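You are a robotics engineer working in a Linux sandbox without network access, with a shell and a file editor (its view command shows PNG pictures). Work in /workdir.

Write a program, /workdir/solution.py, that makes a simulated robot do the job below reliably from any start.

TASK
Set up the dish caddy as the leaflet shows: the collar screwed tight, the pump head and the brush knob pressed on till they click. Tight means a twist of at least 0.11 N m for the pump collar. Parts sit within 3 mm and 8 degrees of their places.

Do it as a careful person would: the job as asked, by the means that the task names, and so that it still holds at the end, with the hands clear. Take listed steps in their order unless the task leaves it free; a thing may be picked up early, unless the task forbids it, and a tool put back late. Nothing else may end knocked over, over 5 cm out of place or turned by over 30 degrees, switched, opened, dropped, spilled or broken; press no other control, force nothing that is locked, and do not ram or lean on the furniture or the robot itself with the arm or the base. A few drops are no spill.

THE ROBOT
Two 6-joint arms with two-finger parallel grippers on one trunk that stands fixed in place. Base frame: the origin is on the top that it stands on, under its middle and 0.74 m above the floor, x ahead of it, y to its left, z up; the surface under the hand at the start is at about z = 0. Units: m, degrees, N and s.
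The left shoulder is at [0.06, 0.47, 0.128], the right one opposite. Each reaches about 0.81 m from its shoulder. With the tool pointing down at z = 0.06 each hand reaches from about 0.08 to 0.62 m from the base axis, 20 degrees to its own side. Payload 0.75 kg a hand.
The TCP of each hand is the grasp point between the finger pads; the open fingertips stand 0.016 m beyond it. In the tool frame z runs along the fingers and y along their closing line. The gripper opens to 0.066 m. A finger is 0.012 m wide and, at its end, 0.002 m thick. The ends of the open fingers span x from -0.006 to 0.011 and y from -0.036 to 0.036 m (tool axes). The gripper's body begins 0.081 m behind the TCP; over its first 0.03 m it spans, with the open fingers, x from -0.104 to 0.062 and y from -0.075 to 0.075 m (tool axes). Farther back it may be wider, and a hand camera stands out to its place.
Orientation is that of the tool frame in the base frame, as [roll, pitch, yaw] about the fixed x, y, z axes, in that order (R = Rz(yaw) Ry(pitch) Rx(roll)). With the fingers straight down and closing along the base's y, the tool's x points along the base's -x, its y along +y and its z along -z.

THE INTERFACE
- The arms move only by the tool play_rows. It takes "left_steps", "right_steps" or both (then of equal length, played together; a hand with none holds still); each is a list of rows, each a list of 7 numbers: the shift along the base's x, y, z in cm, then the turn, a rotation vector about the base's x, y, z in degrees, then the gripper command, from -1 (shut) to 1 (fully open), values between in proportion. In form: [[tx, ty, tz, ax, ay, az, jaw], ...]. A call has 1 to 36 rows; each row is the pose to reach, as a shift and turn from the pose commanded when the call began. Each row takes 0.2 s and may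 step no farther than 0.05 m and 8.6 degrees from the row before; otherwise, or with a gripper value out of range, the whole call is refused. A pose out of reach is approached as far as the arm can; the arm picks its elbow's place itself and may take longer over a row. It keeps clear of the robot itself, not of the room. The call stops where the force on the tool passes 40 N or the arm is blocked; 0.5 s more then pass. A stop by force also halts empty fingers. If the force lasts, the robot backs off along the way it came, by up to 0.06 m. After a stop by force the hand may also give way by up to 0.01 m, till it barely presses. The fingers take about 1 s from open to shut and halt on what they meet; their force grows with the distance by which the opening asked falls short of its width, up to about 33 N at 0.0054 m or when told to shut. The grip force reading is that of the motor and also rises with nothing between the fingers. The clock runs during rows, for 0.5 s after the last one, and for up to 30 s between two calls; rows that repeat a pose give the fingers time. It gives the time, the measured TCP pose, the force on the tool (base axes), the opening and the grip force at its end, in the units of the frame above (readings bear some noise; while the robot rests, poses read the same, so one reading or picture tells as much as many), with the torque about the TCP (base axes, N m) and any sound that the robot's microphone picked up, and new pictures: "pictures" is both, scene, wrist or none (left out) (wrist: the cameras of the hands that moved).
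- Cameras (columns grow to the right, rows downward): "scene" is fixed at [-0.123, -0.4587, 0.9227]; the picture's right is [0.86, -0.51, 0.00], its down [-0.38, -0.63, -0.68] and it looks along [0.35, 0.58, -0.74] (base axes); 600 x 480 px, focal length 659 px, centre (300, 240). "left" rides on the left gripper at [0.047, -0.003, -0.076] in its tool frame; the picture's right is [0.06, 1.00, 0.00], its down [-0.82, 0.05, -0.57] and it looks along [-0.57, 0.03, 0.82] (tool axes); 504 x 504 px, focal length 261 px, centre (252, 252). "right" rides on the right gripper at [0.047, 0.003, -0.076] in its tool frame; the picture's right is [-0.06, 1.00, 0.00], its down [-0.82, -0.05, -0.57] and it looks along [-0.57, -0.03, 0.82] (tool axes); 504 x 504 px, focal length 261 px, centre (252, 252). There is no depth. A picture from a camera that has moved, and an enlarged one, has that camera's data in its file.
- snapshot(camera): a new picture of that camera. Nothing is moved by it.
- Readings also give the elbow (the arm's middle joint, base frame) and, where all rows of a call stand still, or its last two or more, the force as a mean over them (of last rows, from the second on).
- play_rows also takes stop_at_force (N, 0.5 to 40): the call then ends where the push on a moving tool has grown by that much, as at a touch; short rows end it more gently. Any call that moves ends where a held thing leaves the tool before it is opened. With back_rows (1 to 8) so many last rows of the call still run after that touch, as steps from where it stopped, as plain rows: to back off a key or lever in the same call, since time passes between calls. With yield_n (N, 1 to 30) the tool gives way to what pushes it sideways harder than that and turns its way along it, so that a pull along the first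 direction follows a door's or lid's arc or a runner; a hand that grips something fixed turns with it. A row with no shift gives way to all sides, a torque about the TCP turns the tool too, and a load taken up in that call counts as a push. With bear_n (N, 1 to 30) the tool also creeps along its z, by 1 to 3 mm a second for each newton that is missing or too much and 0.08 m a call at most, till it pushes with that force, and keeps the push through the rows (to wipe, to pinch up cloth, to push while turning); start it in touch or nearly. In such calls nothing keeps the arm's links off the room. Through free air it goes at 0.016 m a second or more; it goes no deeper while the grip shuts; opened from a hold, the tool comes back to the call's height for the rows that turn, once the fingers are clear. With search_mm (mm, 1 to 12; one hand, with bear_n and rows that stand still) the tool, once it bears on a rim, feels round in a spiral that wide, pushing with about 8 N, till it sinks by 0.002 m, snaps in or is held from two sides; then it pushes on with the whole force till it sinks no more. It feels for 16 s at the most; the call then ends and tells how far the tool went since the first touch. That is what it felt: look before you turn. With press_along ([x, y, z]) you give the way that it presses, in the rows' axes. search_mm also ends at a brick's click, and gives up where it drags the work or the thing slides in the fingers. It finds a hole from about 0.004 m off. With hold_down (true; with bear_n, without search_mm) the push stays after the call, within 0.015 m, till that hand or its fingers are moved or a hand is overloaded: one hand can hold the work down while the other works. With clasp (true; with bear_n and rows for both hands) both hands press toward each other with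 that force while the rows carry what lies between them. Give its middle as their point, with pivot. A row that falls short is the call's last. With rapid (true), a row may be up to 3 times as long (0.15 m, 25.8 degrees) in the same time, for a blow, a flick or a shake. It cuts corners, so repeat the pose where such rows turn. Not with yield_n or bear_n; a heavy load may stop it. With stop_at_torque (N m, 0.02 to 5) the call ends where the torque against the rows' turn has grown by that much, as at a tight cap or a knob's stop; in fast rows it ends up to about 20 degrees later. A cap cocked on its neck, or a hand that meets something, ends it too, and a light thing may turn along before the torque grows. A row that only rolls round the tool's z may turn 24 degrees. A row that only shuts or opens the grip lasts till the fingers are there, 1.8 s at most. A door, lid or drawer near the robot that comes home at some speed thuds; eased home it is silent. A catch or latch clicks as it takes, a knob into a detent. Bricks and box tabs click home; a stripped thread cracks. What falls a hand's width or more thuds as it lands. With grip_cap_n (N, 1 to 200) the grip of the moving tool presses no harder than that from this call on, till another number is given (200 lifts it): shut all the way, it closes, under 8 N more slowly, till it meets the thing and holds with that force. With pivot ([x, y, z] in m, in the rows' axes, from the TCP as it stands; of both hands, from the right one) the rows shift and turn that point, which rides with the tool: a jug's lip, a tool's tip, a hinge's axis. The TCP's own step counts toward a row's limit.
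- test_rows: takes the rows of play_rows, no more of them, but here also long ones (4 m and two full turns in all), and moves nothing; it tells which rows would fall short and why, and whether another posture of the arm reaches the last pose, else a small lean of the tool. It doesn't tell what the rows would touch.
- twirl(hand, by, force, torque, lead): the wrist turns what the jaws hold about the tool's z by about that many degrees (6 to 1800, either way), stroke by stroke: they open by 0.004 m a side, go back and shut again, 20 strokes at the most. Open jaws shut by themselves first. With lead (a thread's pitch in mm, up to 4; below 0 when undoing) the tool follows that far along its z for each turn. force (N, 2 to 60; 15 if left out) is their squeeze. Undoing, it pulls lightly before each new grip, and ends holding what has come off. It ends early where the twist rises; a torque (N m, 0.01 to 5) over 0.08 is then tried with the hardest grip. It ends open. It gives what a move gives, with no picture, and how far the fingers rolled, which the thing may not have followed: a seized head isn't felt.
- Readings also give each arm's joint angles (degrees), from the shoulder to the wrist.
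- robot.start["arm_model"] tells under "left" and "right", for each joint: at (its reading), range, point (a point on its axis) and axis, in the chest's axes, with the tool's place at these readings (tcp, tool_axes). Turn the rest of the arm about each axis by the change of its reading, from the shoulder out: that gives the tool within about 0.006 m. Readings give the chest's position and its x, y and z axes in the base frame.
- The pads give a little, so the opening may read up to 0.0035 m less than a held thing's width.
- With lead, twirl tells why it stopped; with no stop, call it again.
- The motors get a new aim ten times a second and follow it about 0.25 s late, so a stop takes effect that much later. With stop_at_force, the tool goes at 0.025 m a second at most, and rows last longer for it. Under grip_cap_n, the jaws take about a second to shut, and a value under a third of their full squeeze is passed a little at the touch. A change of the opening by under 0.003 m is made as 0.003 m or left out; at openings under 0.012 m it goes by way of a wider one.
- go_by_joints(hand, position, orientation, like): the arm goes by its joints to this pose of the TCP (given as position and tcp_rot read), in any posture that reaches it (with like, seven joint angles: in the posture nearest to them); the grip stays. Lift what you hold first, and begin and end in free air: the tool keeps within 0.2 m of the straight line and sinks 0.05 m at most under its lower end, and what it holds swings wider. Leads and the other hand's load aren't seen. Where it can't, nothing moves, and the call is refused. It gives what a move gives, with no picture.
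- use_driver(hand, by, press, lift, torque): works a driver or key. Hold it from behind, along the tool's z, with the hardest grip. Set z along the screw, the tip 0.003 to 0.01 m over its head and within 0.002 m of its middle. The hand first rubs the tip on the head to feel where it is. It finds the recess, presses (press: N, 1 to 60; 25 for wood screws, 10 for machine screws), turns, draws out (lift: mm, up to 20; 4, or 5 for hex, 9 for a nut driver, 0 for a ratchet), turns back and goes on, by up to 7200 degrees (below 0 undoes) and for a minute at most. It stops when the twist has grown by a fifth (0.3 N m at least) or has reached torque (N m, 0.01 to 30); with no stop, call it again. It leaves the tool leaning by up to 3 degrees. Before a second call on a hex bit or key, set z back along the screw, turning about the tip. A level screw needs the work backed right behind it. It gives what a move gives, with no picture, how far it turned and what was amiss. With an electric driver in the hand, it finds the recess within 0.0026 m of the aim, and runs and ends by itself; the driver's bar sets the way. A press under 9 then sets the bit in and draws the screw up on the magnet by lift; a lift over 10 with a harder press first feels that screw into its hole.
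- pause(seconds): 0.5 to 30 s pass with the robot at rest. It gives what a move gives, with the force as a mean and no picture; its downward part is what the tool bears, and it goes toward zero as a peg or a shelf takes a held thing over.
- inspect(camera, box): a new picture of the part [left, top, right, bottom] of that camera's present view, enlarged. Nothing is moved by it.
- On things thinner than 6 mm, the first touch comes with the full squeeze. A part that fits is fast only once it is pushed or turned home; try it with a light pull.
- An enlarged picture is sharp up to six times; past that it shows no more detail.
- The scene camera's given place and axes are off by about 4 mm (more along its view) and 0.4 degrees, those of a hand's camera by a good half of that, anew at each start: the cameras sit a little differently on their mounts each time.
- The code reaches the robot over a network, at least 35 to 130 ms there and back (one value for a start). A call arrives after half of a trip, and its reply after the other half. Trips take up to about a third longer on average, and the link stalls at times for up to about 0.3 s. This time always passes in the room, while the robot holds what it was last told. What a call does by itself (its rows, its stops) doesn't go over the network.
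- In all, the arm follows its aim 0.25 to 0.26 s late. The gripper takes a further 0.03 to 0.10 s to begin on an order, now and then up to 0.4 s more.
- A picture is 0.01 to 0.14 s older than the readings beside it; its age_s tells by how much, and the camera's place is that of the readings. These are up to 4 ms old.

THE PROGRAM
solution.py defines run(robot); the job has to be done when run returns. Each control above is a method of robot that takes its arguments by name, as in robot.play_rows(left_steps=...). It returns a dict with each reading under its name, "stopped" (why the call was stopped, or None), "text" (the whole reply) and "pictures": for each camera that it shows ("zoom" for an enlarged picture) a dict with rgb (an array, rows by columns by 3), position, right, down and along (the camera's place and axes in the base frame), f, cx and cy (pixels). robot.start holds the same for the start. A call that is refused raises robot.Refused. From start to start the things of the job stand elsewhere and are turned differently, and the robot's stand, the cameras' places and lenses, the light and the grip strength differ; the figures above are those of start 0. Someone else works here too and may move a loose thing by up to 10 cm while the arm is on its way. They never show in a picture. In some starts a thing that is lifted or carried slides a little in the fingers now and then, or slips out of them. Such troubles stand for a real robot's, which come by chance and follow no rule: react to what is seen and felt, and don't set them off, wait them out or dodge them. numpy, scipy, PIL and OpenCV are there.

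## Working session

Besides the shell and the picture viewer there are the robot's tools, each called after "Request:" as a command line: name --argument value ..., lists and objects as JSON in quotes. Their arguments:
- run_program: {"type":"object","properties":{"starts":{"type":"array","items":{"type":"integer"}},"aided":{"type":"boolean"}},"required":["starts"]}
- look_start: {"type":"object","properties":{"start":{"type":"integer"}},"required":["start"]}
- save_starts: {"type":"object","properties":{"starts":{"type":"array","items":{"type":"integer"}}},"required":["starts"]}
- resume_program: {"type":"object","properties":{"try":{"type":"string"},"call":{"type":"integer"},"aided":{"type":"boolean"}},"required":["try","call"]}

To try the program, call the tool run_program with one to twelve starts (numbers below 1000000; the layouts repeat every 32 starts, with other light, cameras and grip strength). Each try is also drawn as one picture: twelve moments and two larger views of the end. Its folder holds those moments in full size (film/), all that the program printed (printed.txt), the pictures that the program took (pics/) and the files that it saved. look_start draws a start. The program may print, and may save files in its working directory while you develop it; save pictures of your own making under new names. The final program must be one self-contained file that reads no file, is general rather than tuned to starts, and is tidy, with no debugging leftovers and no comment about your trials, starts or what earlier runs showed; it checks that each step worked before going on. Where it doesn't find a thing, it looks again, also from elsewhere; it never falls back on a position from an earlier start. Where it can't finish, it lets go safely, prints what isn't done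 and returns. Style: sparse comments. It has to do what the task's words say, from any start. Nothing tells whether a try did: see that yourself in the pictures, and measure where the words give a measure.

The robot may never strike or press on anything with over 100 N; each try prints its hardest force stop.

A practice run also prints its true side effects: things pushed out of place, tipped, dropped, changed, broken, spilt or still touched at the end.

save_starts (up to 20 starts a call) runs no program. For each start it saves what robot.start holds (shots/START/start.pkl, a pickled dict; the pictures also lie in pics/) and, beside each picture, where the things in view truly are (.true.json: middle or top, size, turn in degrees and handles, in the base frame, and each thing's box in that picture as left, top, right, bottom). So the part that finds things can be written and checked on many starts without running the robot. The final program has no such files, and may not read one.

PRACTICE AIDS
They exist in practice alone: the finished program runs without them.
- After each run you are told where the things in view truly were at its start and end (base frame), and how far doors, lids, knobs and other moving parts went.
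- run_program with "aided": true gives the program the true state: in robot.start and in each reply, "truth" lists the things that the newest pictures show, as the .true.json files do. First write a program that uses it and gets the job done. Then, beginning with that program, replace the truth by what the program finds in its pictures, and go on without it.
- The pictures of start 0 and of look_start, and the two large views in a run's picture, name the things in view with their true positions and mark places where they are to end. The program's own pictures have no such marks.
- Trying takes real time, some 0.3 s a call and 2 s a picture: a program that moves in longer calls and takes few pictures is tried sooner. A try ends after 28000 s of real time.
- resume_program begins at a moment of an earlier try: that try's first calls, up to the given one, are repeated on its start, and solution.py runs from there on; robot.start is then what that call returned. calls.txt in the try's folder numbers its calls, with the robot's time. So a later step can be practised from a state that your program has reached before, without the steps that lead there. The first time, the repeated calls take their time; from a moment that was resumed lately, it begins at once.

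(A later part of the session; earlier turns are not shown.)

```bash
cd /workdir && cat src/h_job.py
```

```text
from g_scene import *  #dev


# --------------------------------------------------------------------- job

class Step:
    """One step of the leaflet; lengths in mm.

    The part goes to seat (x, z) on its base and passes a rim at each of the heights in gates;
    below the height inside it is safe to let go. It is gripped across width with the
    fingertips at height tip, at one of yaws and within leans, and the grip may read less by give.
    A loose part has room to lie off centre on its seat.
    """

    def __init__(self, name, base, seat, gates, inside, tip, width, force,
                 yaws=range(0, 360, 15), leans=(-36, 36), give=4, clicks=False, loose=False, part=None):
        self.name, self.part = name, part or PARTS[name]
        self.base, self.seat = base, pose((seat[0] * MM, 0, seat[1] * MM))
        self.gates, self.inside = np.array(gates) * MM, inside * MM
        self.tip, self.width, self.give, self.force = tip * MM, width * MM, give * MM, force
        self.yaws, self.leans = np.array(yaws) * DEG, np.arange(leans[0], leans[1] + 1, 6) * DEG
        self.clicks, self.loose = clicks, loose
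        self.wide, self.narrow, self.ajar = np.minimum(self.width + np.array([24, 9, 7]) * MM, OPEN)
        self.hover = self.part.shape.height - self.tip + 0.03

    def for_fallen(self, part):
        return Step(self.name, None, (0, 0), [], 0, part.middle - 8, part.width, self.force,
                    (0, 180) if part.symmetry else range(0, 360, 15), (-54, 54), self.give / MM, part=part)


STEPS = (
    Step("bottle", "caddy", (-64, 6), [28], 10, 50, 50, 33, (0, 90, 180, 270)),
    Step("pump", "bottle", (0, 13), [90], 8, 95, 12, 25, leans=(-24, 24)),
    Step("collar", "pump", (0, 86), [34, 10], 4, 3, 32.5, 25, leans=(-18, 18)),
    Step("head", "pump", (0, 110.5), [10], 7.5, 3, 21, 60, (70, 90, 110, 250, 270, 290), (-18, 18), clicks=True),
    Step("cup", "caddy", (4, 20), [14], 6, 16, 54, 15, leans=(-24, 24)),
    Step("brush", "cup", (0, 3), [23], 10, 25, 44, 20, leans=(-24, 24), loose=True),
    Step("knob", "brush", (0, 36.5), [9], 6, 5, 34, 60, leans=(-18, 18), clicks=True),
    Step("basket", "caddy", (68, 6), [28], 12, 32, 38, 15, (90, 270)),
    Step("sponge", "basket", (0, 3), [43], 15, 52, 28, 6, (90, 270), (-12, 30), give=20, loose=True),
)
STEP_OF = {step.name: step for step in STEPS}
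PLAIN = "bottle", "collar", "cup", "basket"  # these show plainly on their seats
LEANS = np.arange(-54, 55, 6) * DEG
NUDGES = np.array([(0, 0), (0, 0), (1.3, 0), (-1.3, 0), (0, 1.3), (0, -1.3), (2.5, 0), (-2.5, 0)]) * MM
PITCH, THREAD = 3.3 * MM, 730 * DEG
FIRM, TIGHT = 0.17, 0.27  # readings in N m, which include the wrist's own friction
EASY, ATTEMPTS = 3.5, 7


def on_seat(seat, T):
    """The seat's pose, turned about its axis as T is."""
    return seat @ pose(yaw=yaw_of(inv(seat) @ T))


def family_mark(marks, root):
    """How well a thing showed, going by the better half of itself and all that it carries."""
    found = sorted(mark for thing, mark in marks.items() if root in thing.chain()) or [0.0]
    return np.mean(found[len(found) // 2:])


def around(T):
    """Poses to start a fit from, since a rim's inner edge may be taken for its outer one."""
    return [T @ pose((x * MM, y * MM, 0)) for x in (0, -2, 2) for y in (0, -2, 2)]


def spun(thing, T, most=25):
    """The poses that a part may have rolled to unseen: the head's body is round, but its spout isn't."""
    spins = sorted(range(-most, most + 1, 5), key=abs) if thing.name == "head" else (0,)
    return [T @ pose(yaw=spin * DEG) for spin in spins]


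def slides(hand, xs, drops, swings):
    """Shifts in mm and swings in degrees that a part can make between the fingers."""
    down = unit(-hand.world()[2, :3] * (1, 0, 1))
    return np.array([pose(PAD + (down * drop + (x, 0, 0)) * MM, turn((0, swing * DEG, 0))) @ pose(-PAD)
                     for x, drop, swing in itertools.product(xs, drops, swings)])


class Seat(Frame):
    """Where a part is to go, on a base or on the table, and how it is to be tipped on the way."""

    def __init__(self, T, base=None, gates=(0.0,), inside=0.0035, tipped=np.eye(4)):
        super().__init__(T, base)
        self.gates, self.inside, self.tipped = gates, inside, tipped


class Plan:
    """A grasp in the part's frame, and the opening and the turn of the part on its seat that go with it."""

    def __init__(self, cost, at_seat, grasp, opening, spin):
        self.cost, self.at_seat, self.grasp, self.opening, self.spin = cost, at_seat, grasp, opening, spin


class Job(Scene):

    def __init__(self, robot):
        super().__init__(robot)
        self.done, self.mishaps, self.turned = [], [], 0.0

    def seat(self, step):
        base, T = self.things[step.base], step.seat
        if step.name == "head":
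            T = T @ pose(yaw=yaw_of(self.things["caddy"].world()) - yaw_of(base.world()))
        return Seat(T, base, step.gates, step.inside)

    def lift_for(self, thing):
        if not thing.parent:
            return 0.015
        return thing.parent.world()[2, 3] + thing.parent.shape.height - thing.world()[2, 3] + 0.008

    def aversion(self, poses):
        """A cost on tool poses like those in which something has gone wrong."""
        return sum(2 * np.exp(-np.sum(((poses - T) * (3, 3, 3, 15)) ** 2, axis=(1, 2))) for T in self.mishaps)

    def plan(self, arm, step, seat):
        thing, obstacles = self.things[step.name], self.obstacles(self.things[step.name])
        leans = step.leans if seat.parent else LEANS
        grasps = np.array([grasp_pose(step.tip, yaw, lean) for yaw in step.yaws for lean in leans])
        taking, giving = thing.world() @ grasps, seat.world() @ seat.tipped @ grasps
        openings = step.wide, step.narrow
        takes = np.array([posture_costs(arm, [(back(taking, share * step.hover), opening) for share in (0, 0.5, 1)]
                                        + [(up(taking, self.lift_for(thing)), step.width)], obstacles)
                          for opening in openings]) + [[0], [1.5]]
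        give = posture_costs(arm, [(giving, step.ajar), (back(giving, step.hover), step.ajar),
                                   (up(giving, seat.gates[0] + 0.026), step.width)], obstacles)
        shape = len(step.yaws), len(leans)
        take, give = takes.min(axis=0) + self.aversion(taking), give + self.aversion(giving)
        cost = take.reshape(shape)[:, None] + give.reshape(shape) + ((leans - leans.mean()) / (24 * DEG)) ** 2
        turns = step.yaws[:, None] - step.yaws
        if thing.part.symmetry:
            cost[np.abs(wrap(turns, 2 * np.pi / thing.part.symmetry)) > DEG] = np.inf
        i, j, k = np.unravel_index(cost.argmin(), cost.shape)
        best = i * shape[1] + k
        plan = Plan(cost.min(), give.min(), grasps[best], openings[takes[:, best].argmin()], -turns[i, j])
        plan.info = np.round([cost.min(), step.yaws[i] / DEG, step.yaws[j] / DEG, leans[k] / DEG], 1)  #dev
        return plan

    def spots(self, arm, thing, part):
        """Places on the table with room for the part, that this arm and the left one reach well."""
        cells = grid((0.26, 0.22), (0.14, 0.26), 0.02, 0.0).reshape(-1, 3)
        room = np.min([other.shape.distance(apply(inv(other.world()), cells + (0, 0, 0.01)))
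                       for other in self.obstacles(thing)], axis=0) - part.shape.radius
        reaches = np.array([np.hypot(*(cells - each.shoulder)[:, :2].T) for each in (arm, self.left)])
        cost = (np.linalg.norm(cells - thing.world()[:3, 3], axis=1) - 3 * room.clip(max=0.06)
                + 4 * (reaches - 0.48).clip(0).sum(axis=0) + 4 * (0.25 - reaches[1]).clip(0))
        cost[room < 0.02], spots = np.inf, []
        while len(spots) < 4 and np.isfinite(cost.min()):
            cell = cells[cost.argmin()]
            cost[np.linalg.norm(cells - cell, axis=1) < 0.06] = np.inf
            spots.append(cell)
        return spots

    def rests(self, arm, thing, part, symmetry, tipped=np.eye(4)):
        """Seats where the part may wait: on the table, or for the pump in its holder."""
        yaws = np.arange(0, 360 / symmetry if symmetry else 1, 45) * DEG
        if part is PARTS["pump"]:
            return [Seat(IN_HOLDER @ pose(yaw=yaw), self.things["holder"], [0.038], tipped=tipped) for yaw in yaws]
        return [Seat(pose(spot, yaw=np.arctan2(*(spot - self.left.shoulder)[1::-1]) + yaw), tipped=tipped)
                for spot in self.spots(arm, thing, part) for yaw in yaws]

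    def relays(self, step, goal):
        """Ways to set the part down in a better place first, each as (cost, arm, seat)."""
        thing = self.things[step.name]
        for arm in self.arms:
            for seat in self.rests(arm, thing, thing.part, thing.part.symmetry):
                first = self.plan(arm, step, seat)
                if np.isfinite(first.cost):
                    place, thing.T = thing.T, seat.T @ pose(yaw=first.spin)
                    second = self.plan(self.left, step, goal)
                    thing.T = place
                    yield first.cost / 2 + second.cost + (2 if arm is self.right else 1), arm, seat

    def bring_nearer(self, step, goal):
        thing, direct = self.things[step.name], self.plan(self.left, step, goal)
        if direct.cost < EASY or thing.parent:
            return
        cost, arm, seat = min(self.relays(step, goal), key=lambda relay: relay[0], default=(np.inf, None, None))
        dev_note("relay?", direct.cost, cost, arm and arm.side, seat and seat.T[:2, 3] / MM)  #dev
        if cost >= direct.cost:
            return
        if arm is self.right:
            self.park(self.left)
            self.prepare(arm, thing)
        self.put(arm, seat, self.pick(arm, step, seat))
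        self.release(arm, seat)
        if arm is self.right:
            self.park(arm)

    def prepare(self, arm, thing):
        """Calibrate the second arm on the thing that it is to fetch."""
        if arm.mount is None:
            self.measure_mount(arm)
        arm.error = np.zeros(18)
        self.gauge(arm, self.views_round(arm, thing), thing)

    def sight(self, arm, thing):
        """Look at a thing, and at what it stands on; returns whether that is still where it was."""
        view, marks = self.look(arm)
        root = thing.chain()[-1]
        mark, was, hand = family_mark(marks, root), root.T, arm.hand.T
        if mark > CERTAIN:
            return view, True
        arm.hand.T, reach = np.eye(4), 0.025 if mark > CONVINCING + 0.1 else 0.12
        if self.identify([root.part], [view], was[:2, 3], (reach, reach)):
            self.refit(view, root, around(root.T), ON_TABLE)
            if family_mark(self.fit(arm, view), root) > max(mark, CONVINCING):
                return view, np.linalg.norm(root.T[:3, 3] - was[:3, 3]) < 0.012
        root.T, arm.hand.T = was, hand
        if mark > CONVINCING:
            return view, family_mark(self.fit(arm, view), root) > CONVINCING
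        self.search_for(root.name)
        return view, False

    def search_for(self, name):
        self.park(self.right)
        self.find(name)

    def take_hold(self, arm, step, seat):
        thing = self.things[step.name]
        for _ in range(3):
            plan = self.plan(arm, step, seat)
            dev_note("plan", step.name, plan.info)  #dev
            if not np.isfinite(plan.cost):
                self.cut_margin()
                self.search_for(thing.chain()[-1].name)
                raise Trouble("there is no way to grip it")
            arm.opening = plan.opening
            self.go(arm, back(thing.world() @ plan.grasp, step.hover), 0.08)
            if self.sight(arm, thing)[1]:
                break
            if arm is self.right or thing.part is not step.part:
                raise Trouble("it has been moved")
        else:
            raise Trouble("it doesn't show clearly")
        target = thing.world() @ plan.grasp
        arm.move(back(target, step.hover - 0.02), within=1.5 * MM)
        arm.move(target, within=MM)
        self.close(arm, step)
        thing.attach(arm.hand)
        arm.held, arm.hold = thing, step
        thing.grip(pose((0, -self.grip_offset(thing, plan), 0)) @ thing.T, PAD)
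        self.look(arm)
        dev_note("in hand", untwist(plan.grasp @ thing.T) / spread(1, 1, 1, 1))  #dev
        return plan.spin

    def pick(self, arm, step, seat):
        lift = self.lift_for(self.things[step.name])
        spin = self.take_hold(arm, step, seat)
        arm.retreat(up(arm.hand.world(), lift))
        return spin

    @staticmethod
    def close(arm, step):
        arm.relax()
        arm.grip(0, grip_cap_n=step.force)
        arm.grip(0)
        dev_note("gripped", arm.width / MM, arm.reply[arm.side + "_grasp_force"])  #dev
        if not -step.give < arm.width - step.width < 0.003:
            raise Trouble("the grip missed it")

    @staticmethod
    def grip_offset(thing, plan):
        """How far the gripped point was off the middle between the fingers."""
        return apply(thing.T, apply(plan.grasp, PAD))[1]

    def check_spin(self, thing, view):
        if thing.name == "head":
            was = thing.T
            self.refit(view, thing, spun(thing, was), IN_HAND)
            T = on_seat(was, thing.T)
            thing.grip(on_seat(thing.home, T), PAD)
            thing.T = T
            dev_note("spin", yaw_of(inv(was) @ T) / DEG)  #dev

    def likely_slides(self, arm, view, floor):
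        """The few poses that fit best, out of all that the held part may have slid to above that level."""
        thing, was, found, field = arm.held, arm.held.T, [], edge_field(view)
        nearby = slides(arm.hand, np.arange(-4.5, 5, 1.5), np.arange(-2.4, 3, 1.2), range(-5, 6, 2))
        for T in slides(arm.hand, [0], range(-12, 37, 6), range(-36, 37, 12)) @ was:
            thing.T = T
            if thing.world()[2, 3] > floor - 0.004:
                edges = visible_edges(view, thing, self.things.values())
                scores = outline_scores(view, field, edges, arm.hand.world() @ nearby @ T)
                found.append((scores.max(), nearby[scores.argmax()] @ T))
        thing.T = was
        return [T for _, T in sorted(found, key=lambda entry: -entry[0])[:8]]

    def check_slide(self, arm, view, seat):
        """Find the held part again, wherever it has slid to between the fingers."""
        self.check_spin(arm.held, view)
        thing, was = arm.held, arm.held.T
        starts = self.likely_slides(arm, view, seat.world()[2, 3])
        doubt = 0.2 if thing.shape.height < 0.02 else 0.08
        fits = [(self.refit(view, thing, [was], IN_HAND) + doubt, thing.home)]
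        for _ in range(2):
            for start in starts:
                mark = self.refit(view, thing, [start], SLIDING)
                fits.append((mark * (mark > CONVINCING - 0.1), thing.T))
            mark, T = max(fits, key=lambda fit: fit[0])
            starts = slides(arm.hand, (-1.5, 0, 1.5), (-3, 0, 3), (-5, 0, 5)) @ T if mark < 0.8 else []
< truncated lines 302-399 >
...sture_costs(arm, [(poses, 0.0), (up(poses, 0.03), 0.0)], self.obstacles(thing))
        arm.opening = 0.03
        self.go(arm, up(poses[cost.argmin()], 0.03), 0.03)
        if not self.sight(arm, thing)[1]:
            raise Trouble("the caddy has been moved")
        target = thing.world() @ grasps[cost.argmin()]
        arm.grip(0.002, grip_cap_n=200)
        arm.move(up(target, 0.005), within=0.8 * MM)
        self.press(arm, target, 0.018)
        arm.retreat(up(target, 0.04))
        arm.grip(0.03)

    def release(self, arm, seat):
        thing, gripped = arm.held, apply(inv(arm.held.home), PAD)
        arm.relax()
        thing.attach(seat.parent)
        thing.T = on_seat(seat.T, thing.T) if seat.parent else levelled(thing.T)
        arm.held = None
        self.withdraw(arm, arm.hold, gripped)

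    def withdraw(self, arm, step, gripped):
        """Open as wide as there is room for, and draw back with the gripped point midway between the fingers."""
        thing, here = self.things[step.name], arm.hand.world()
        openings = np.linspace(step.ajar, min(step.width + 0.032, OPEN), 7)
        gaps = np.array([clearance(np.array([here, back(here, step.hover / 2)]), opening,
                                   self.obstacles(thing)).min() for opening in openings])
        arm.grip(openings[gaps >= min(gaps[0] - 0.5 * MM, 0.003)].max(), grip_cap_n=200)
        aside = apply(inv(arm.hand.world()) @ thing.world(), gripped)[1]
        dev_note("opened", arm.width / MM, "aside", aside / MM)  #dev
        centred = arm.hand.world() @ pose((0, aside, 0))
        if abs(aside) > 0.25 * (arm.opening - step.width):
            arm.retreat(centred)
        arm.retreat(back(centred, step.hover))

    def centre(self, arm, step):
        """Bring the held part, with a loose one that it is fixed on, to the middle of its seat."""
        base = self.things[step.base]
        base.T = base.home = on_seat(STEP_OF[base.name].seat, base.T)
        seat = Seat(base.T @ self.seat(step).T, base.parent)
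        self.line_up(arm, seat, max(self.height_over(arm, seat), 0.5 * MM), (0, 0))

    @staticmethod
    def is_loose(thing):
        return thing.name in STEP_OF and STEP_OF[thing.name].loose

    def settle(self, view, thing, spin=25):
        """Fit a part within the play that its seat gives it; returns its mark."""
        if not self.is_loose(thing):
            return self.refit(view, thing, spun(thing, thing.home, spin), spread(0.5, 0.3, 0.7, 1.5))
        middle = on_seat(STEP_OF[thing.name].seat, thing.home)
        mark = self.refit(view, thing, around(middle), spread(1.2, 0.3, 0.5, 2))
        thing.home = up(levelled(thing.T), middle[2, 3])
        return mark

    def sits(self, arm, thing, home):
        """Whether a new picture shows the thing down on its seat rather than above it."""
        thing.T = thing.home = home
        view = self.look(arm)[0]
        if self.is_loose(thing.parent):
            self.settle(view, thing.parent)
        raised = self.refit(view, thing, [up(home, z * MM) for z in (5, 10, 16, 28)], spread(0.4, 1.5, 0.8, 1.5))
        higher = thing.T
        seated = self.settle(view, thing)
        dev_note("sits?", thing.name, round(100 * seated), round(100 * raised), round((higher - home)[2, 3] / MM), untwist(inv(home) @ thing.T) / spread(1, 1, 1, 1))  #dev
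        if (higher - home)[2, 3] < 0.0045:
            seated = max(seated, raised)
        if arm.clicked or seated > max(CONVINCING + (0.1 if thing.name in PLAIN else -0.05), raised - 0.15):
            thing.T = thing.home = on_seat(thing.home, thing.T)
            return True
        thing.T, thing.home = higher if raised > CONVINCING else home, None
        return False

    def confirm(self, arm, thing, home):
        if self.sits(arm, thing, home):
            return
        height = max(0.17, (thing.parent.world() @ home)[2, 3] + 0.1)
        for roll in (-90, 90):
            self.go(arm, self.overhead(arm, thing.parent.world()[:3, 3], height, roll))
            if self.sits(arm, thing, home):
                return
        raise Trouble("it doesn't sit right")

    def wrench(self, arm, roll, sink=0.0):
        """The tool pose that grips the collar with the wrist rolled to that angle."""
        place = (self.things["pump"].world() @ STEP_OF["collar"].seat)[:3, 3]
        T = pose(place - (0, 0, sink)) @ grasp_pose(-0.003, 0, 0, PAD * (0, 1, 1))
        return T @ pose(yaw=roll - arm.joints(T @ inv(arm.hand.T))[5])

    def roll(self, arm, end, sink=0.0):
        rolls = np.linspace(arm.q[5], end, int(abs(end - arm.q[5]) / (6 * DEG)) + 2)[1:]
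        arm.follow([arm.joints(self.wrench(arm, roll, sink) @ inv(arm.hand.T)) for roll in rolls])

    def sweep(self, arm, opening):
        """The longest run of wrist angles that is free round the collar."""
        rolls = np.arange(-156, 157, 12) * DEG
        poses = np.array([self.wrench(arm, roll) for roll in rolls])
        clear = clearance(poses, opening, self.obstacles(self.things["collar"], self.things["pump"])) > 0.003
        runs, _ = ndimage.label(clear & arm.allows(arm.joints(poses)))
        rolls = rolls[runs == np.bincount(runs, runs > 0).argmax()]
        if len(rolls) < 4 or not runs.any():
            raise Trouble("there is no room to turn it")
        return rolls[0], rolls[-1]

    def stroke(self, arm, first, last):
        """Turn the gripped collar on, in small steps near the thread's end; returns whether it is tight."""
        roll, firm = first, 0
        while roll < last or firm:
            by = 3 * DEG if firm else 6 * DEG if self.turned > THREAD - 75 * DEG else 24 * DEG
            roll, self.turned = roll + by, self.turned + by
            self.roll(arm, roll, MM + PITCH * (roll - first) / (2 * np.pi))
            dev_note("turn", round(self.turned / DEG), round(100 * arm.torque), arm.push, arm.miss(self.wrench(arm, roll)) / MM)  #dev
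            firm = firm + 1 if arm.torque > FIRM else 0
            if arm.torque > TIGHT or firm > 3:
                return True
        return False

    def screw(self, arm, step):
        collar, opening = self.things["collar"], step.width + 0.012
        first, last = self.sweep(arm, opening)
        arm.opening = opening
        self.go(arm, back(self.wrench(arm, first), 0.05), 0.03)
        while self.turned < 2 * THREAD:
            if not self.sight(arm, collar)[1]:
                raise Trouble("the caddy has been moved")
            arm.move(self.wrench(arm, first), within=0.6 * MM)
            self.close(arm, step)
            tight = self.stroke(arm, first, last - 12 * DEG)
            arm.grip(opening, grip_cap_n=200)
            collar.T = collar.home = up(step.seat, -PITCH * min(self.turned, THREAD) / (2 * np.pi))
            if tight:
                arm.retreat(back(arm.hand.world(), 0.05))
                if self.turned < THREAD - 90 * DEG:
                    raise Trouble("the twist rises before the thread's end")
                return self.confirm(arm, collar, up(step.seat, -PITCH * THREAD / (2 * np.pi)))
            self.roll(arm, first)
        raise Trouble("it doesn't come tight")

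    def misfit(self, step):
        """How far a seated part is off its place, as a share of what is allowed."""
        thing = self.things[step.name]
        T = inv(self.things["caddy"].world()) @ thing.world()
        if step.name == "head":
            return abs(yaw_of(T)) / (8 * DEG)
        if step.loose or self.is_loose(thing.parent):
            return np.hypot(T[0, 3] - STEP_OF[thing.chain()[-2].name].seat[0, 3], T[1, 3]) / (3 * MM)
        return 0.0

    def insert(self, arm, step):
        seat = self.seat(step)
        self.bring_nearer(step, seat)
        self.put(arm, seat, self.pick(arm, step, seat))
        if step.clicks:
            self.press(arm, self.over(arm, seat, 0.0), 0.013)
        if step.loose or (arm.clicked and self.is_loose(seat.parent)):
            self.centre(arm, step)
        self.release(arm, seat)

    def landing(self, arm, step):
        """The best seat to tip a fallen part onto."""
        thing, better = self.things[step.name], step.part.better
        seats = self.rests(arm, thing, better, 1, better.shape.rest @ thing.shape.upright)
        if not seats:
            raise Trouble("there is no place to stand it up")
        plans = [self.plan(arm, step, seat) for seat in seats]
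        return seats[np.lexsort([[plan.at_seat for plan in plans], [plan.cost for plan in plans]])[0]]

    def tip_back(self, arm, thing):
        """Turn a fallen part in the air toward standing, and set it down."""
        part = thing.part
        step = STEP_OF[part.name].for_fallen(part)
        self.bring_nearer(step, self.landing(arm, step))
        seat = self.landing(arm, step)
        spin = self.pick(arm, step, seat)
        thing.part, thing.shape = part.better, part.better.shape
        thing.grip(thing.T @ pose(yaw=-spin) @ inv(seat.tipped), PAD)
        self.put(arm, seat, 0.0)
        self.release(arm, seat)

    def is_back_in_holder(self, arm, pump):
        holder = self.things["holder"]
        marks = [judge(view, Thing(PARTS["pump"], IN_HOLDER, holder), [holder])[0]
                 for view in self.views_round(arm, holder, 0.2)]
        dev_note("in holder?", np.array(marks) * 100)  #dev
        if marks and np.median(marks) > DOUBTFUL:
            pump.part = PARTS["pump"]
            pump.attach(holder)
            pump.T = pump.home = IN_HOLDER
        return pump.parent is holder

    def stand_up(self, arm, thing):
        """Find a dropped part and tip it upright; it may have lain the other way round, so check that too."""
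        for _ in range(3):
            if thing.name == "pump" and self.is_back_in_holder(arm, thing):
                return
            self.search_for(thing.name)
            self.tell_pose(thing)
            if not thing.part.better:
                return
            while thing.part.better:
                self.tip_back(arm, thing)
            thing.fall()
        raise Trouble("it doesn't stand up")

    def adjust(self, arm, step):
        thing = self.things[step.name]
        self.take_hold(arm, step, self.seat(step))
        self.centre(arm, step)
        self.release(arm, self.seat(step))
        self.confirm(arm, thing, thing.T)

    def straighten(self, arm, step, limits, afresh):
        """Adjust a seated part until its misfit is under a limit; afresh, look down on it first."""
        thing = self.things[step.name]
        for limit in limits:
            if afresh:
                self.go(arm, self.plumb(arm, thing))
                self.settle(self.look(arm)[0], thing.parent if self.is_loose(thing.parent) else thing, 180)
            dev_note("misfit", step.name, round(100 * self.misfit(step)), dev_misfit(arm, step))  #dev
            if self.misfit(step) < limit:
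                return
            self.adjust(arm, step)

    def do(self, step, adjustments):
        arm = self.left
        if step.name not in self.things:
            self.find("holder" if step.name == "pump" else step.name)
        thing = self.things[step.name]
        if thing.dropped or thing.part.better:
            self.stand_up(arm, thing)
        fastened = arm.clicked or (step.name == "collar" and self.turned > 0)
        if not fastened and (thing.home is None or thing.parent is not self.things[step.base]):
            self.insert(arm, step)
        if thing.home is None:
            self.confirm(arm, thing, thing.T)
        if step.name == "collar":
            self.screw(arm, step)
        if step.clicks and not arm.clicked:
            self.press_on_top(arm, thing)
            self.confirm(arm, thing, thing.home)
            if not arm.clicked:
                raise Trouble("it doesn't click")
        self.straighten(arm, step, (0.45, 0.55, 0.7)[:adjustments], step.name == "sponge")

    def review(self, step, adjustments):
        self.straighten(self.left, step, (0.75, 0.85)[:adjustments], True)

    def set_aside(self, arm, choice):
        thing = arm.held
        arm.retreat(up(arm.hand.world(), 0.01))
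        seats = self.rests(arm, thing, thing.part, 0)
        if not seats:
            raise Trouble("there is no place to set it down")
        seat = seats[choice % len(seats)]
        seat.T = seat.T @ pose(yaw=yaw_of(inv(seat.world()) @ thing.world()))
        self.put(arm, seat, 0.0)
        self.release(arm, seat)

    def let_go(self, arm, step):
        """Get the hand empty and clear after a trouble."""
        for choice in range(5):
            try:
                if arm.held:
                    arm.grip(0)
                if arm.has_lost_hold():
                    self.lose(arm)
                if arm.held and np.linalg.norm((arm.held.world() - self.seat(step).world())[:3, 3]) < step.inside:
                    return self.release(arm, self.seat(step))
                if arm.held and choice < 3:
                    return self.set_aside(arm, choice)
                if arm.held:
                    arm.touch_down()
                    self.lose(arm)
                if arm.opening == 0:
                    arm.grip(arm.width + 0.007, grip_cap_n=200)
                return arm.retreat(back(arm.hand.world(), 0.03))
            except Trouble as trouble:
                print(f"letting go: {trouble}")

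    @staticmethod
    def lose(arm):
        arm.held.fall()
        arm.held = None

    def carry_out(self, action, step):
        self.left.clicked = step.name in self.done
        for attempt in range(ATTEMPTS):
            try:
                self.park(self.right)
                return action(step, ATTEMPTS - 1 - attempt)
            except Trouble as trouble:
                print(f"{step.name}: {trouble}")
            for arm in self.arms:
                if not arm.parked:
                    self.mishaps.append(arm.hand.world())
                    self.let_go(arm, step)
        raise Trouble(f"the {step.name} could not be fitted")

    def work(self):
        try:
            self.survey(SURVEY)
        except Trouble as trouble:
            print(f"looking round: {trouble}")
            self.survey(SECOND_SURVEY + SURVEY)
        dev_survey(self)  #dev
        for step in STEPS:
            self.carry_out(self.do, step)
            self.done.append(step.name)
        for name in ("head", "knob"):  # these stay free to move, so later steps may have nudged them
            self.carry_out(self.review, STEP_OF[name])


def run(robot):
    robot = dev_wrap(robot)  #dev
    job = Job(robot)
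    DEV_JOB.append(job)  #dev
    try:
        job.work()
    except Trouble as trouble:
        print("Stopped:", trouble)
    for arm in job.arms:
        with contextlib.suppress(Trouble):
            job.park(arm)
    missing = [step.name for step in STEPS if step.name not in job.done or job.misfit(step) > 1]
    print("Not done: " + ", ".join(missing) if missing else "The caddy is set up.")
    dev_save(job)  #dev
```

```bash
cd /workdir && sed -n 300,402p src/h_job.py
```

```text
            mark, T = max(fits, key=lambda fit: fit[0])
            starts = slides(arm.hand, (-1.5, 0, 1.5), (-3, 0, 3), (-5, 0, 5)) @ T if mark < 0.8 else []
        mark, T = max(fits, key=lambda fit: fit[0])
        thing.grip(T, PAD)
        if T is fits[0][1]:
            thing.T = was
        else:
            self.check_spin(thing, view)
        dev_note("slide", round(100 * (fits[0][0] - doubt)), round(100 * mark), untwist(inv(pose(PAD)) @ thing.T @ inv(was) @ pose(PAD)) / spread(1, 1, 1, 1))  #dev

    def over(self, arm, seat, height, nudge=(0, 0)):
        """The tool pose that has the held part this far above the seat, and nudged along the hand's x and y."""
        thing = arm.held
        spin = yaw_of(inv(seat.world()) @ thing.world())
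        if thing.part.symmetry:
            spin -= wrap(spin, 2 * np.pi / thing.part.symmetry)
        T = seat.world() @ pose((0, 0, height), yaw=spin) @ inv(thing.T)
        return shifted(T, T[:3, :2] @ nudge * (1, 1, 0))

    def height_over(self, arm, seat):
        return (inv(seat.world()) @ arm.held.world())[2, 3]

    def line_up(self, arm, seat, height, nudge):
        for _ in range(4):
            target, foot = self.over(arm, seat, height, nudge), arm.held.T[:3, 3]
            arm.move(target, within=0.6 * MM, point=foot, tries=4)
            self.look(arm)
            off = arm.miss(self.over(arm, seat, height, nudge), arm.held.T[:3, 3])
            dev_note("offer", height / MM, off / MM)  #dev
            if np.hypot(*off[:2]) < 0.9 * MM:
                return

    def lower(self, arm, seat, gate, end, nudge):
        """Feel the way down through a gate; returns the height that the part has come to."""
        aim = reached = self.height_over(arm, seat)
        deepest = end if end > 0 else -0.002 if arm.hold.loose else -0.009
        while aim > deepest and not arm.clicked:
            lag = reached - aim
            if lag > (0.002 if reached < 0.002 else 0.004):
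                break
            free = lag < 0.002 and aim < gate - 0.002
            aim = max(aim - 0.01, end) if free and aim > end + 0.003 else min(aim - 0.003, gate - 0.001)
            arm.follow(arm.line(self.over(arm, seat, aim, nudge), 0.006))
            reached = self.height_over(arm, seat)
            dev_note("down", aim / MM, arm.miss(self.over(arm, seat, aim), arm.held.T[:3, 3]) / MM, np.array(arm.reply[arm.side + "_force"]))  #dev
        return reached

    def wiggle(self, arm, seat):
        """Circle the held part on the rim that it has caught on."""
        height, angles = self.height_over(arm, seat) - 0.0025, np.linspace(0, 4 * np.pi, 21)[1:]
        radii = 0.0022 * np.sqrt(np.abs(np.sin(angles / 4)))
        arm.follow([arm.joints(self.over(arm, seat, height, nudge) @ inv(arm.hand.T))
                    for nudge in zip(radii * np.cos(angles), radii * np.sin(angles))])
        dev_note("wiggled", height / MM + 2.5, self.height_over(arm, seat) / MM)  #dev

    def put(self, arm, seat, spin):
        """Carry the held part over its seat and let it down until it rests there."""
        thing, top = arm.held, seat.gates[0]
        for _ in range(3):
            self.go(arm, seat.world() @ pose((0, 0, top + 0.024), yaw=spin) @ inv(thing.T), 0.03)
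            view, in_place = self.sight(arm, seat.parent) if seat.parent else (self.look(arm)[0], True)
            if in_place:
                break
        else:
            raise Trouble(f"the {seat.parent.name} doesn't show clearly")
        self.check_slide(arm, view, seat)
        for nudge in NUDGES:
            resting = self.over(arm, seat, 0.0)
            if seat.parent and clearance(resting[None], arm.width, self.obstacles(thing))[0] < -MM:
                raise Trouble("it has slid in the fingers")
            for gate, end in zip(seat.gates, [*(np.array(seat.gates[1:]) + 0.006), 0.0]):
                self.line_up(arm, seat, gate + 0.004, nudge)
                reached = self.lower(arm, seat, gate, end, nudge)
                if arm.hold.clicks and seat.parent and not arm.clicked and reached > seat.inside:
                    self.wiggle(arm, seat)
                    reached = self.lower(arm, seat, gate, end, nudge)
                if reached > end + 0.0035:
                    break
            self.check_slide(arm, self.look(arm)[0], seat)
            dev_note("rests at", reached / MM, self.height_over(arm, seat) / MM)  #dev
            if arm.clicked or max(reached, self.height_over(arm, seat) - MM) < seat.inside:
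                return
            arm.retreat(up(arm.hand.world(), top + 0.006 - self.height_over(arm, seat)))
        raise Trouble("it doesn't go in")

    def press(self, arm, target, deepest):
        """Push straight down past a pose until the part under the hand clicks."""
        nudge = np.zeros(3)
        for depth in np.arange(0.004, deepest, 0.002):
            if arm.clicked or arm.push > 32:
                break
            arm.follow(arm.line(shifted(target, nudge - (0, 0, depth)), 0.006))
            nudge[:2] -= 0.6 * arm.miss(target)[:2]
            dev_note("press", depth / MM, arm.miss(target) / MM, np.array(arm.reply[arm.side + "_force"]))  #dev

    def press_on_top(self, arm, thing):
        """Press a part home with the shut fingertips."""
        grasps = np.array([grasp_pose(thing.shape.height, yaw * DEG, 0) for yaw in range(0, 360, 30)])
        poses = thing.world() @ grasps
        cost = posture_costs(arm, [(poses, 0.0), (up(poses, 0.03), 0.0)], self.obstacles(thing))
        arm.opening = 0.03
        self.go(arm, up(poses[cost.argmin()], 0.03), 0.03)
        if not self.sight(arm, thing)[1]:
```

```bash
cd /workdir && cat src/g_scene.py
```

```text
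from f_plan import *  #dev


# ------------------------------------------------------------------- scene

WORK_AREA = (0.24, 0.2), (0.3, 0.4)
SURVEY = ((-10, 0.16, 0.3, -10), (-20, 0.19, 0.36, 0), (-40, 0.16, 0.3, -10),
          (-60, 0.39, 0.3, -10), (-60, 0.43, 0.3, 10), (-80, 0.35, 0.3, -10))
SECOND_SURVEY = ((-75, 0.3, 0.22, 0, 90), (-70, 0.45, 0.2, 10, -90), (-55, 0.47, 0.2, 20, 90),
                 (-45, 0.4, 0.22, 0, 150), (-25, 0.33, 0.22, 0, -120), (0, 0.28, 0.22, 0, 100))
HAND_PLAY = spread(0.8, 0.8, 0.2, 0.2)
ON_TABLE = spread(2, 0.3, 0.05, 2)
ON_SEAT = spread(0.3, 0.15, 0.4, 0.4)
LOOSE = spread(1.5, 1.5, 1.5, 1.5)
IN_HAND = np.array([0.3 * MM, 0.3 * MM, 0.1 * MM, 0.4 * DEG, DEG, 1.5 * DEG])
SLIDING = IN_HAND * (10, 2, 25, 2, 4, 1.5)
DOUBTFUL, CONVINCING, CERTAIN = 0.3, 0.45, 0.68
STRETCHED = 21 * DEG


def best_first(ranked, good):
    """Fallen poses show fewer edges and fit easily, so a good mark of a standing part goes before them."""
    return sorted(ranked, key=lambda entry: -entry[0] - (entry[0] > good and not entry[1].part.better))


def find_leaflet(views, side):
    """A leaflet shows as a long step from the table's grey up to white."""
    cell, span = 0.002, 210
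    cells = grid((0.5, 0.25 * side), (0.1, 0.32), cell, 0.0)
    rises, counts = 0.0, 0.5
    for view in views:
        pixels = view.pixels(cells)
        seen = view.shows(pixels) & (np.linalg.norm(cells - view.camera.world()[:3, 3], axis=2) < view.range)
        light, both = view.colours(pixels)[..., 2], seen[:, 4:] & seen[:, :-4]
        rises = rises + np.clip(light[:, 4:] - light[:, :-4], -0.1, 0.35) * (light[:, :-4] > -0.6) * both
        counts = counts + both
    score = ndimage.uniform_filter1d(rises / counts, span, axis=0)[span // 2:-span // 2]
    row = score.max(axis=1).argmax()
    column = np.argmax(score[row] > 0.7 * score[row].max())
    return [leaflet_fixture(*cells[row + span // 2, column + 3, :2])] if score.max() > 0.03 else []


class Scene:
    """Where the things are, as far as the pictures have shown."""

    def __init__(self, robot):
        self.left, self.right = self.arms = Arm(robot, "left"), Arm(robot, "right")
        self.margin, self.leaflets, self.things = 12, [], {}
        self.body = robot_fixtures(self.arms, self.margin)
        self.robot = robot  #dev

    def obstacles(self, *but):
        things = [thing for thing in self.things.values() if not set(but) & set(thing.chain())]
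        return self.body + self.leaflets + things

    def cut_margin(self):
        """Plan closer to the robot's body; its own guard still keeps the arms off it."""
        self.margin = max(self.margin - 5, 0)
        self.body = robot_fixtures(self.arms, self.margin)

    def picture(self, arm):
        arm.play([arm.aim], pictures="wrist")
        return View(arm.reply["pictures"][arm.side], Frame(arm.mount, arm.hand), arm.width)

    def go(self, arm, target, floor=0.15):
        if arm.q[2] < STRETCHED and not arm.held and arm.hand.world()[2, 3] > 0.2:
            arm.fold()
        stations = route(arm, target, self.obstacles(arm.held), floor)
        arm.hand.T = np.eye(4)
        arm.travel(*stations)

    def view_from(self, arm, target):
        self.go(arm, target, 0.17)
        return self.picture(arm)

    def views_round(self, arm, thing, height=0.17):
        poses = []
        for roll in (-100, 0, 100):
            with contextlib.suppress(Trouble):
                poses.append(self.overhead(arm, thing.world()[:3, 3], height, roll))
        return [self.view_from(arm, T) for T in poses]

    def station(self, arm, bearing, radius, height, lean, roll=0):
        """A tool pose by its bearing from the shoulder; the right arm's is mirrored."""
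        above = pose(arm.shoulder * (1, 1, 0), yaw=bearing * DEG * np.sign(arm.shoulder[1]))
        return above @ pose((radius, 0, height), turn((0, -lean * DEG, 0))) @ DOWN @ pose(yaw=roll * DEG)

    def overhead(self, arm, point, height, roll):
        """A pose over the point, or as near to that as reach and the obstacles allow."""
        x, y = point[:2] - arm.shoulder[:2]
        for inward in np.arange(0, 0.2, 0.02):
            T = self.station(arm, np.arctan2(y, x) / DEG * np.sign(arm.shoulder[1]), np.hypot(x, y) - inward,
                             height, 150 * inward, roll)
            if arm.allows(arm.joints(T)) and clearance(T[None], OPEN, self.obstacles(arm.held), arm.held)[0] > 0.025:
                return T
        raise Trouble("no place to look from")

    def plumb(self, arm, thing):
        """A pose with the camera straight over a thing, so that heights don't shift what it shows there."""
        eye = thing.world()[:3, 3] + (0, 0, thing.shape.height + 0.155)
        poses = np.array([pose(eye, turn((0, 0, yaw * DEG)) @ turn((0, lean * DEG, 0))) @ DOWN
                          @ pose(-arm.mount[:3, 3]) for yaw in range(0, 360, 15) for lean in (14, 24)])
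        cost = posture_costs(arm, [(poses, OPEN)], self.obstacles())
        return poses[np.argmin(cost + np.nan_to_num(np.abs(arm.joints(poses) - arm.q).max(axis=1)) / 2)]

    def park(self, arm):
        if not arm.parked:
            self.go(arm, self.station(arm, 0, 0.27, 0.3, 0), 0.27)
            arm.parked = True

    def measure_mount(self, arm):
        pictures = []
        for opening in (0.012, 0.035, OPEN):
            arm.grip(opening, pictures="wrist")
            pictures.append((arm.reply["pictures"][arm.side], arm.width))
        arm.mount = find_mount(pictures, inv(arm.links(arm.q)[-1]) @ placement(pictures[-1][0]))

    def candidates(self, part, views, centre, half):
        """Supposed places of a part with their marks, the best first."""
        found, known = [], self.things.get(part.name)
        riders = [thing for thing in self.things.values() if known in thing.chain()[1:]]
        others = [thing for thing in self.things.values() if known not in thing.chain()]
        for view in views:
            for T in stencil_of(part).search(view, centre, half):
                thing = Thing(part, T)
                load = [Thing(rider.part, inv(known.world()) @ rider.world(), thing) for rider in riders]
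                mark, seen = judge(view, thing, others + load)
                found.append((mark * min(1.0, 0.25 + seen), thing, view))
        return sorted(found, key=lambda entry: -entry[0])

    def sightings(self, view, things):
        found = []
        for thing in things:
            edges = visible_edges(view, thing, self.things.values())
            edges = edges[~view.dazzled(view.pixels(apply(thing.world(), edges[:, :3])))]
            if len(edges) > 8:
                found.append((view, thing, edges))
        return found

    def anchor(self, view, thing):
        """Set a view's hand so that the thing shows where it is known to be."""
        hand, fits = view.camera.parent, [(0.5, np.eye(4), None)]
        for mark, seen, _ in self.candidates(thing.part, [view], thing.T[:2, 3], (0.06, 0.06)):
            spin = wrap(yaw_of(seen.T) - yaw_of(thing.T), 2 * np.pi / (thing.part.symmetry or 360))
            if mark > 0.2 and abs(spin) < 20 * DEG:
                shown = seen.T @ pose(yaw=yaw_of(thing.T) + spin - yaw_of(seen.T))
                hand.T = inv(hand.parent.world()) @ thing.T @ inv(shown) @ hand.parent.world()
                matches = refine(self.sightings(view, [thing]), {hand: (hand.T, spread(10, 10, 3, 3))}, (6, 4, 3, 2))
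                fits += [(mark_of([match]), hand.T, match) for match in matches if len(match.weight) > 60]
        _, hand.T, match = max(fits, key=lambda fit: fit[0])
        return match

    def priors(self, arm, views, things):
        priors = {arm: (np.zeros(18), arm.ERROR_SPREAD)}
        priors.update({view.camera.parent: (np.eye(4), HAND_PLAY / 2) for view in views})
        priors.update({thing: (levelled(thing.T), spread(30, 0.01, 0.01, 10)) for thing in things})
        return priors

    def reconcile(self, arm, matches, free):
        for scale in (30, 1.5):
            solve(matches, self.priors(arm, [match.view for match in matches], free), scale)

    def gauge(self, arm, views, thing, free=()):
        """Calibrate the arm on a thing, leaving out the views that disagree with the rest."""
        matches = []
        for match in filter(None, (self.anchor(view, thing) for view in views)):
            matches.append(match)
            self.reconcile(arm, matches, free)
        while len(matches) > 2:
            marks = [mark_of([match]) for match in matches]
            if min(marks) > 0.75 * np.median(marks):
                break
            matches.pop(np.argmin(marks)).view.camera.parent.T = np.eye(4)
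            self.reconcile(arm, matches, free)
        dev_note("gauged", len(matches), "of", len(views), [round(100 * mark_of([match])) for match in matches])  #dev
        if len(matches) < 2:
            arm.error = np.zeros(18)
            raise Trouble(f"the {thing.name} doesn't show well enough")

    def survey(self, stations):
        arm, self.things = self.left, {}
        self.park(self.right)
        self.go(arm, self.station(arm, *SURVEY[0]), 0.27)
        self.measure_mount(arm)
        views = [self.view_from(arm, self.station(arm, *place)) for place in stations]
        found = self.candidates(PARTS["caddy"], views, *WORK_AREA)
        if not found:
            raise Trouble("the caddy isn't in sight")
        _, caddy, first = found[0]
        caddy.T, self.things["caddy"] = levelled(caddy.T), caddy
        views.sort(key=lambda view: view is not first)
        views += [self.view_from(arm, self.overhead(arm, caddy.T[:3, 3], height, roll))
                  for height, roll in ((0.22, -120), (0.19, 100))]
        self.gauge(arm, views, caddy, [caddy])
        self.identify([part for part in PARTS.values() if part.name not in ("caddy", "pump")], views, *WORK_AREA)
        standing = [thing for thing in self.things.values() if not thing.parent]
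        sightings = [entry for view in views for entry in self.sightings(view, standing)]
        refine(sightings, self.priors(arm, views, standing), (5, 4, 3, 2, 2))
        self.recentre(arm, [view.camera.parent.parent.q for view in views])
        self.leaflets = find_leaflet(views, 1) + find_leaflet(views, -1)

    def recentre(self, arm, postures):
        """Pictures don't fix the scene as a whole, so lay it where the arm's readings need the least correction."""
        read = np.array([arm.links(q)[-1][:2, 3] for q in postures])
        fitted = np.array([arm.tool(q)[:2, 3] for q in postures])
        spin = np.angle(np.vdot(*((points - points.mean(axis=0)) @ (1, 1j) for points in (fitted, read))))
        T = pose((*read.mean(axis=0), 0), yaw=spin) @ pose((*-fitted.mean(axis=0), 0))
        arm.error = np.r_[arm.error[:6], untwist(T @ twist(arm.error[6:12])), arm.error[12:]]
        for thing in self.standing():
            thing.T = T @ thing.T

    def identify(self, parts, views, centre, half):
        """Give each part the place that most views agree on, and no place to two things."""
        ranked, wanted = [], {part.name for part in parts}
        for part in parts:
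            for mark, thing, _ in self.candidates(part, views, centre, half)[:5]:
                marks = [(mark, 1.0)] + [self.opinion(view, thing) for view in views if
                                         np.linalg.norm(view.camera.world()[:3, 3] - thing.T[:3, 3]) < view.range]
                marks, seen = np.array(marks).T
                ranked.append(((mark + marks @ seen / seen.sum()) / 2, thing))
                dev_note("  maybe", part.name, part.poses.index(part) if part in part.poses else 0, round(100 * ranked[-1][0]), thing.T[:2, 3] / MM) if len(wanted) == 1 else 0  #dev
        for mark, thing in best_first(ranked, CONVINCING + 0.05):
            taken = any(other.shape.distance(apply(inv(other.world()), thing.T[:3, 3] + (0, 0, 0.01))) < 0.012
                        for other in self.standing(wanted) + self.leaflets)
            if thing.name in wanted and not taken and mark > DOUBTFUL:
                wanted.remove(thing.name)
                self.enter(thing)
                dev_note("found", thing.name, round(100 * mark), thing.T[:2, 3] / MM)  #dev
        return not wanted

    def standing(self, but=()):
        return [thing for thing in self.things.values() if not thing.parent and thing.name not in but]

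    def enter(self, found):
        thing = self.things.setdefault(found.name, found)
        thing.part = found.part
        thing.attach(None)
        period = 2 * np.pi / (thing.part.symmetry or 360)
        thing.T = levelled(found.T) @ pose(yaw=period * round((yaw_of(thing.T) - yaw_of(found.T)) / period))
        if thing.name == "holder" and "pump" not in self.things:
            self.things["pump"] = Thing(PARTS["pump"], IN_HOLDER, thing)

    def opinion(self, view, thing):
        trial, known = Thing(thing.part, thing.T), self.things.get(thing.name)
        others = [other for other in self.things.values() if known not in other.chain()]
        mark, seen = judge(view, trial, others)
        if thing.name in ("holder", "brush") and "pump" not in self.things:
            pump, shown = judge(view, Thing(PARTS["pump"], trial.T @ IN_HOLDER), [trial])
            if shown:
                mark += (pump - 0.3) * (0.6 if thing.name == "holder" else -0.6)
        return mark, seen

    def find(self, name):
        """Look for a thing round its last place, then all over the table."""
        arm, views, parts = self.left, [], PARTS[name].poses
        if name in self.things:
            views = self.views_round(arm, self.things[name], 0.19 + 0.1 * bool(arm.held))
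            if self.identify(parts, views, self.things[name].world()[:2, 3], (0.13, 0.13)):
                return
        for stations in (SURVEY, SECOND_SURVEY):
            views += [self.view_from(arm, self.station(arm, *place)) for place in stations]
            if self.identify(parts, views, *WORK_AREA):
                return
        raise Trouble(f"the {name} isn't in sight")

    def agreement(self, views, thing):
        """Fit a supposed thing to all the views at once; returns its mark."""
        others = [other for other in self.things.values() if other.name != thing.name]
        priors = {thing: (levelled(thing.T), ON_TABLE)}
        for view in views:
            view.camera.parent.T = np.eye(4)
            priors[view.camera.parent] = np.eye(4), HAND_PLAY / 2
        sightings = [(view, thing, visible_edges(view, thing, others)) for view in views]
        return mark_of(refine([entry for entry in sightings if len(entry[2]) > 8], priors, (6, 4, 3, 2)))

    def tell_pose(self, thing):
        """Look at a part from three sides to tell how it lies."""
        views = self.views_round(self.left, thing)
        found = [found for part in thing.part.poses
                 for _, found, _ in self.candidates(part, views, thing.T[:2, 3], (0.04, 0.04))[:6]]
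        ranked = [(self.agreement(views, each), each) for each in found]
        dev_note("poses", *[f"{each.part.poses.index(each.part)}:{mark:.2f}" for mark, each in sorted(ranked, key=lambda e: -e[0])[:8]])  #dev
        if ranked:
            self.enter(best_first(ranked, CONVINCING + 0.15)[0][1])

    def belief(self, thing):
        """The pose that a thing is expected in, and how far it may be from that."""
        if thing.home is not None:
            return thing.home, ON_SEAT if isinstance(thing.parent, Thing) else IN_HAND
        if thing.parent or tilt_of(thing.T) > 3 * DEG:
            return thing.T, LOOSE
        return levelled(thing.T), ON_TABLE

    def look(self, arm):
        """Take a picture and fit the hand and the things in it; returns the view and the things' marks."""
        view = self.picture(arm)
        if arm.has_lost_hold():
            raise Trouble(f"the {arm.held.name} slipped out")
        if arm.held:
            arm.held.squeeze(arm.width)
        return view, self.fit(arm, view)

    def fit(self, arm, view):
        near = [thing for thing in self.things.values()
                if np.linalg.norm(thing.world()[:2, 3] - arm.hand.world()[:2, 3]) < 0.18]
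        sightings = self.sightings(view, near)
        before = {thing: thing.T for _, thing, _ in sightings}
        priors = {arm.hand: (np.eye(4), HAND_PLAY), **{thing: self.belief(thing) for thing in before}}
        refine(sightings, priors, (8, 6, 4, 3))
        marks = {match.frame: mark_of([match]) for match in refine(self.sightings(view, before), priors, (2, 2))}
        for thing, T in before.items():
            if marks.get(thing, 0) < DOUBTFUL:
                thing.T = T
        dev_look(self, arm, view, marks)  #dev
        return marks

    def refit(self, view, thing, starts, freedom=2 * LOOSE):
        """Fit a thing and its riders from each of these poses in its parent; keep the best and return its mark."""
        thing.T, tried = starts[0], []
        sightings = self.sightings(view, [other for other in self.things.values() if thing in other.chain()])
        if not sightings:
            return 0.0
        for T in starts:
            thing.T = T
            mark = mark_of(refine(sightings, {thing: (T, freedom)}, (6, 4, 2)))
            tried.append((mark - 0.05 * bool(tried), thing.T))
        mark, T = max(tried, key=lambda entry: entry[0])
        thing.T = T if mark > DOUBTFUL else starts[0]
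        return mark
```

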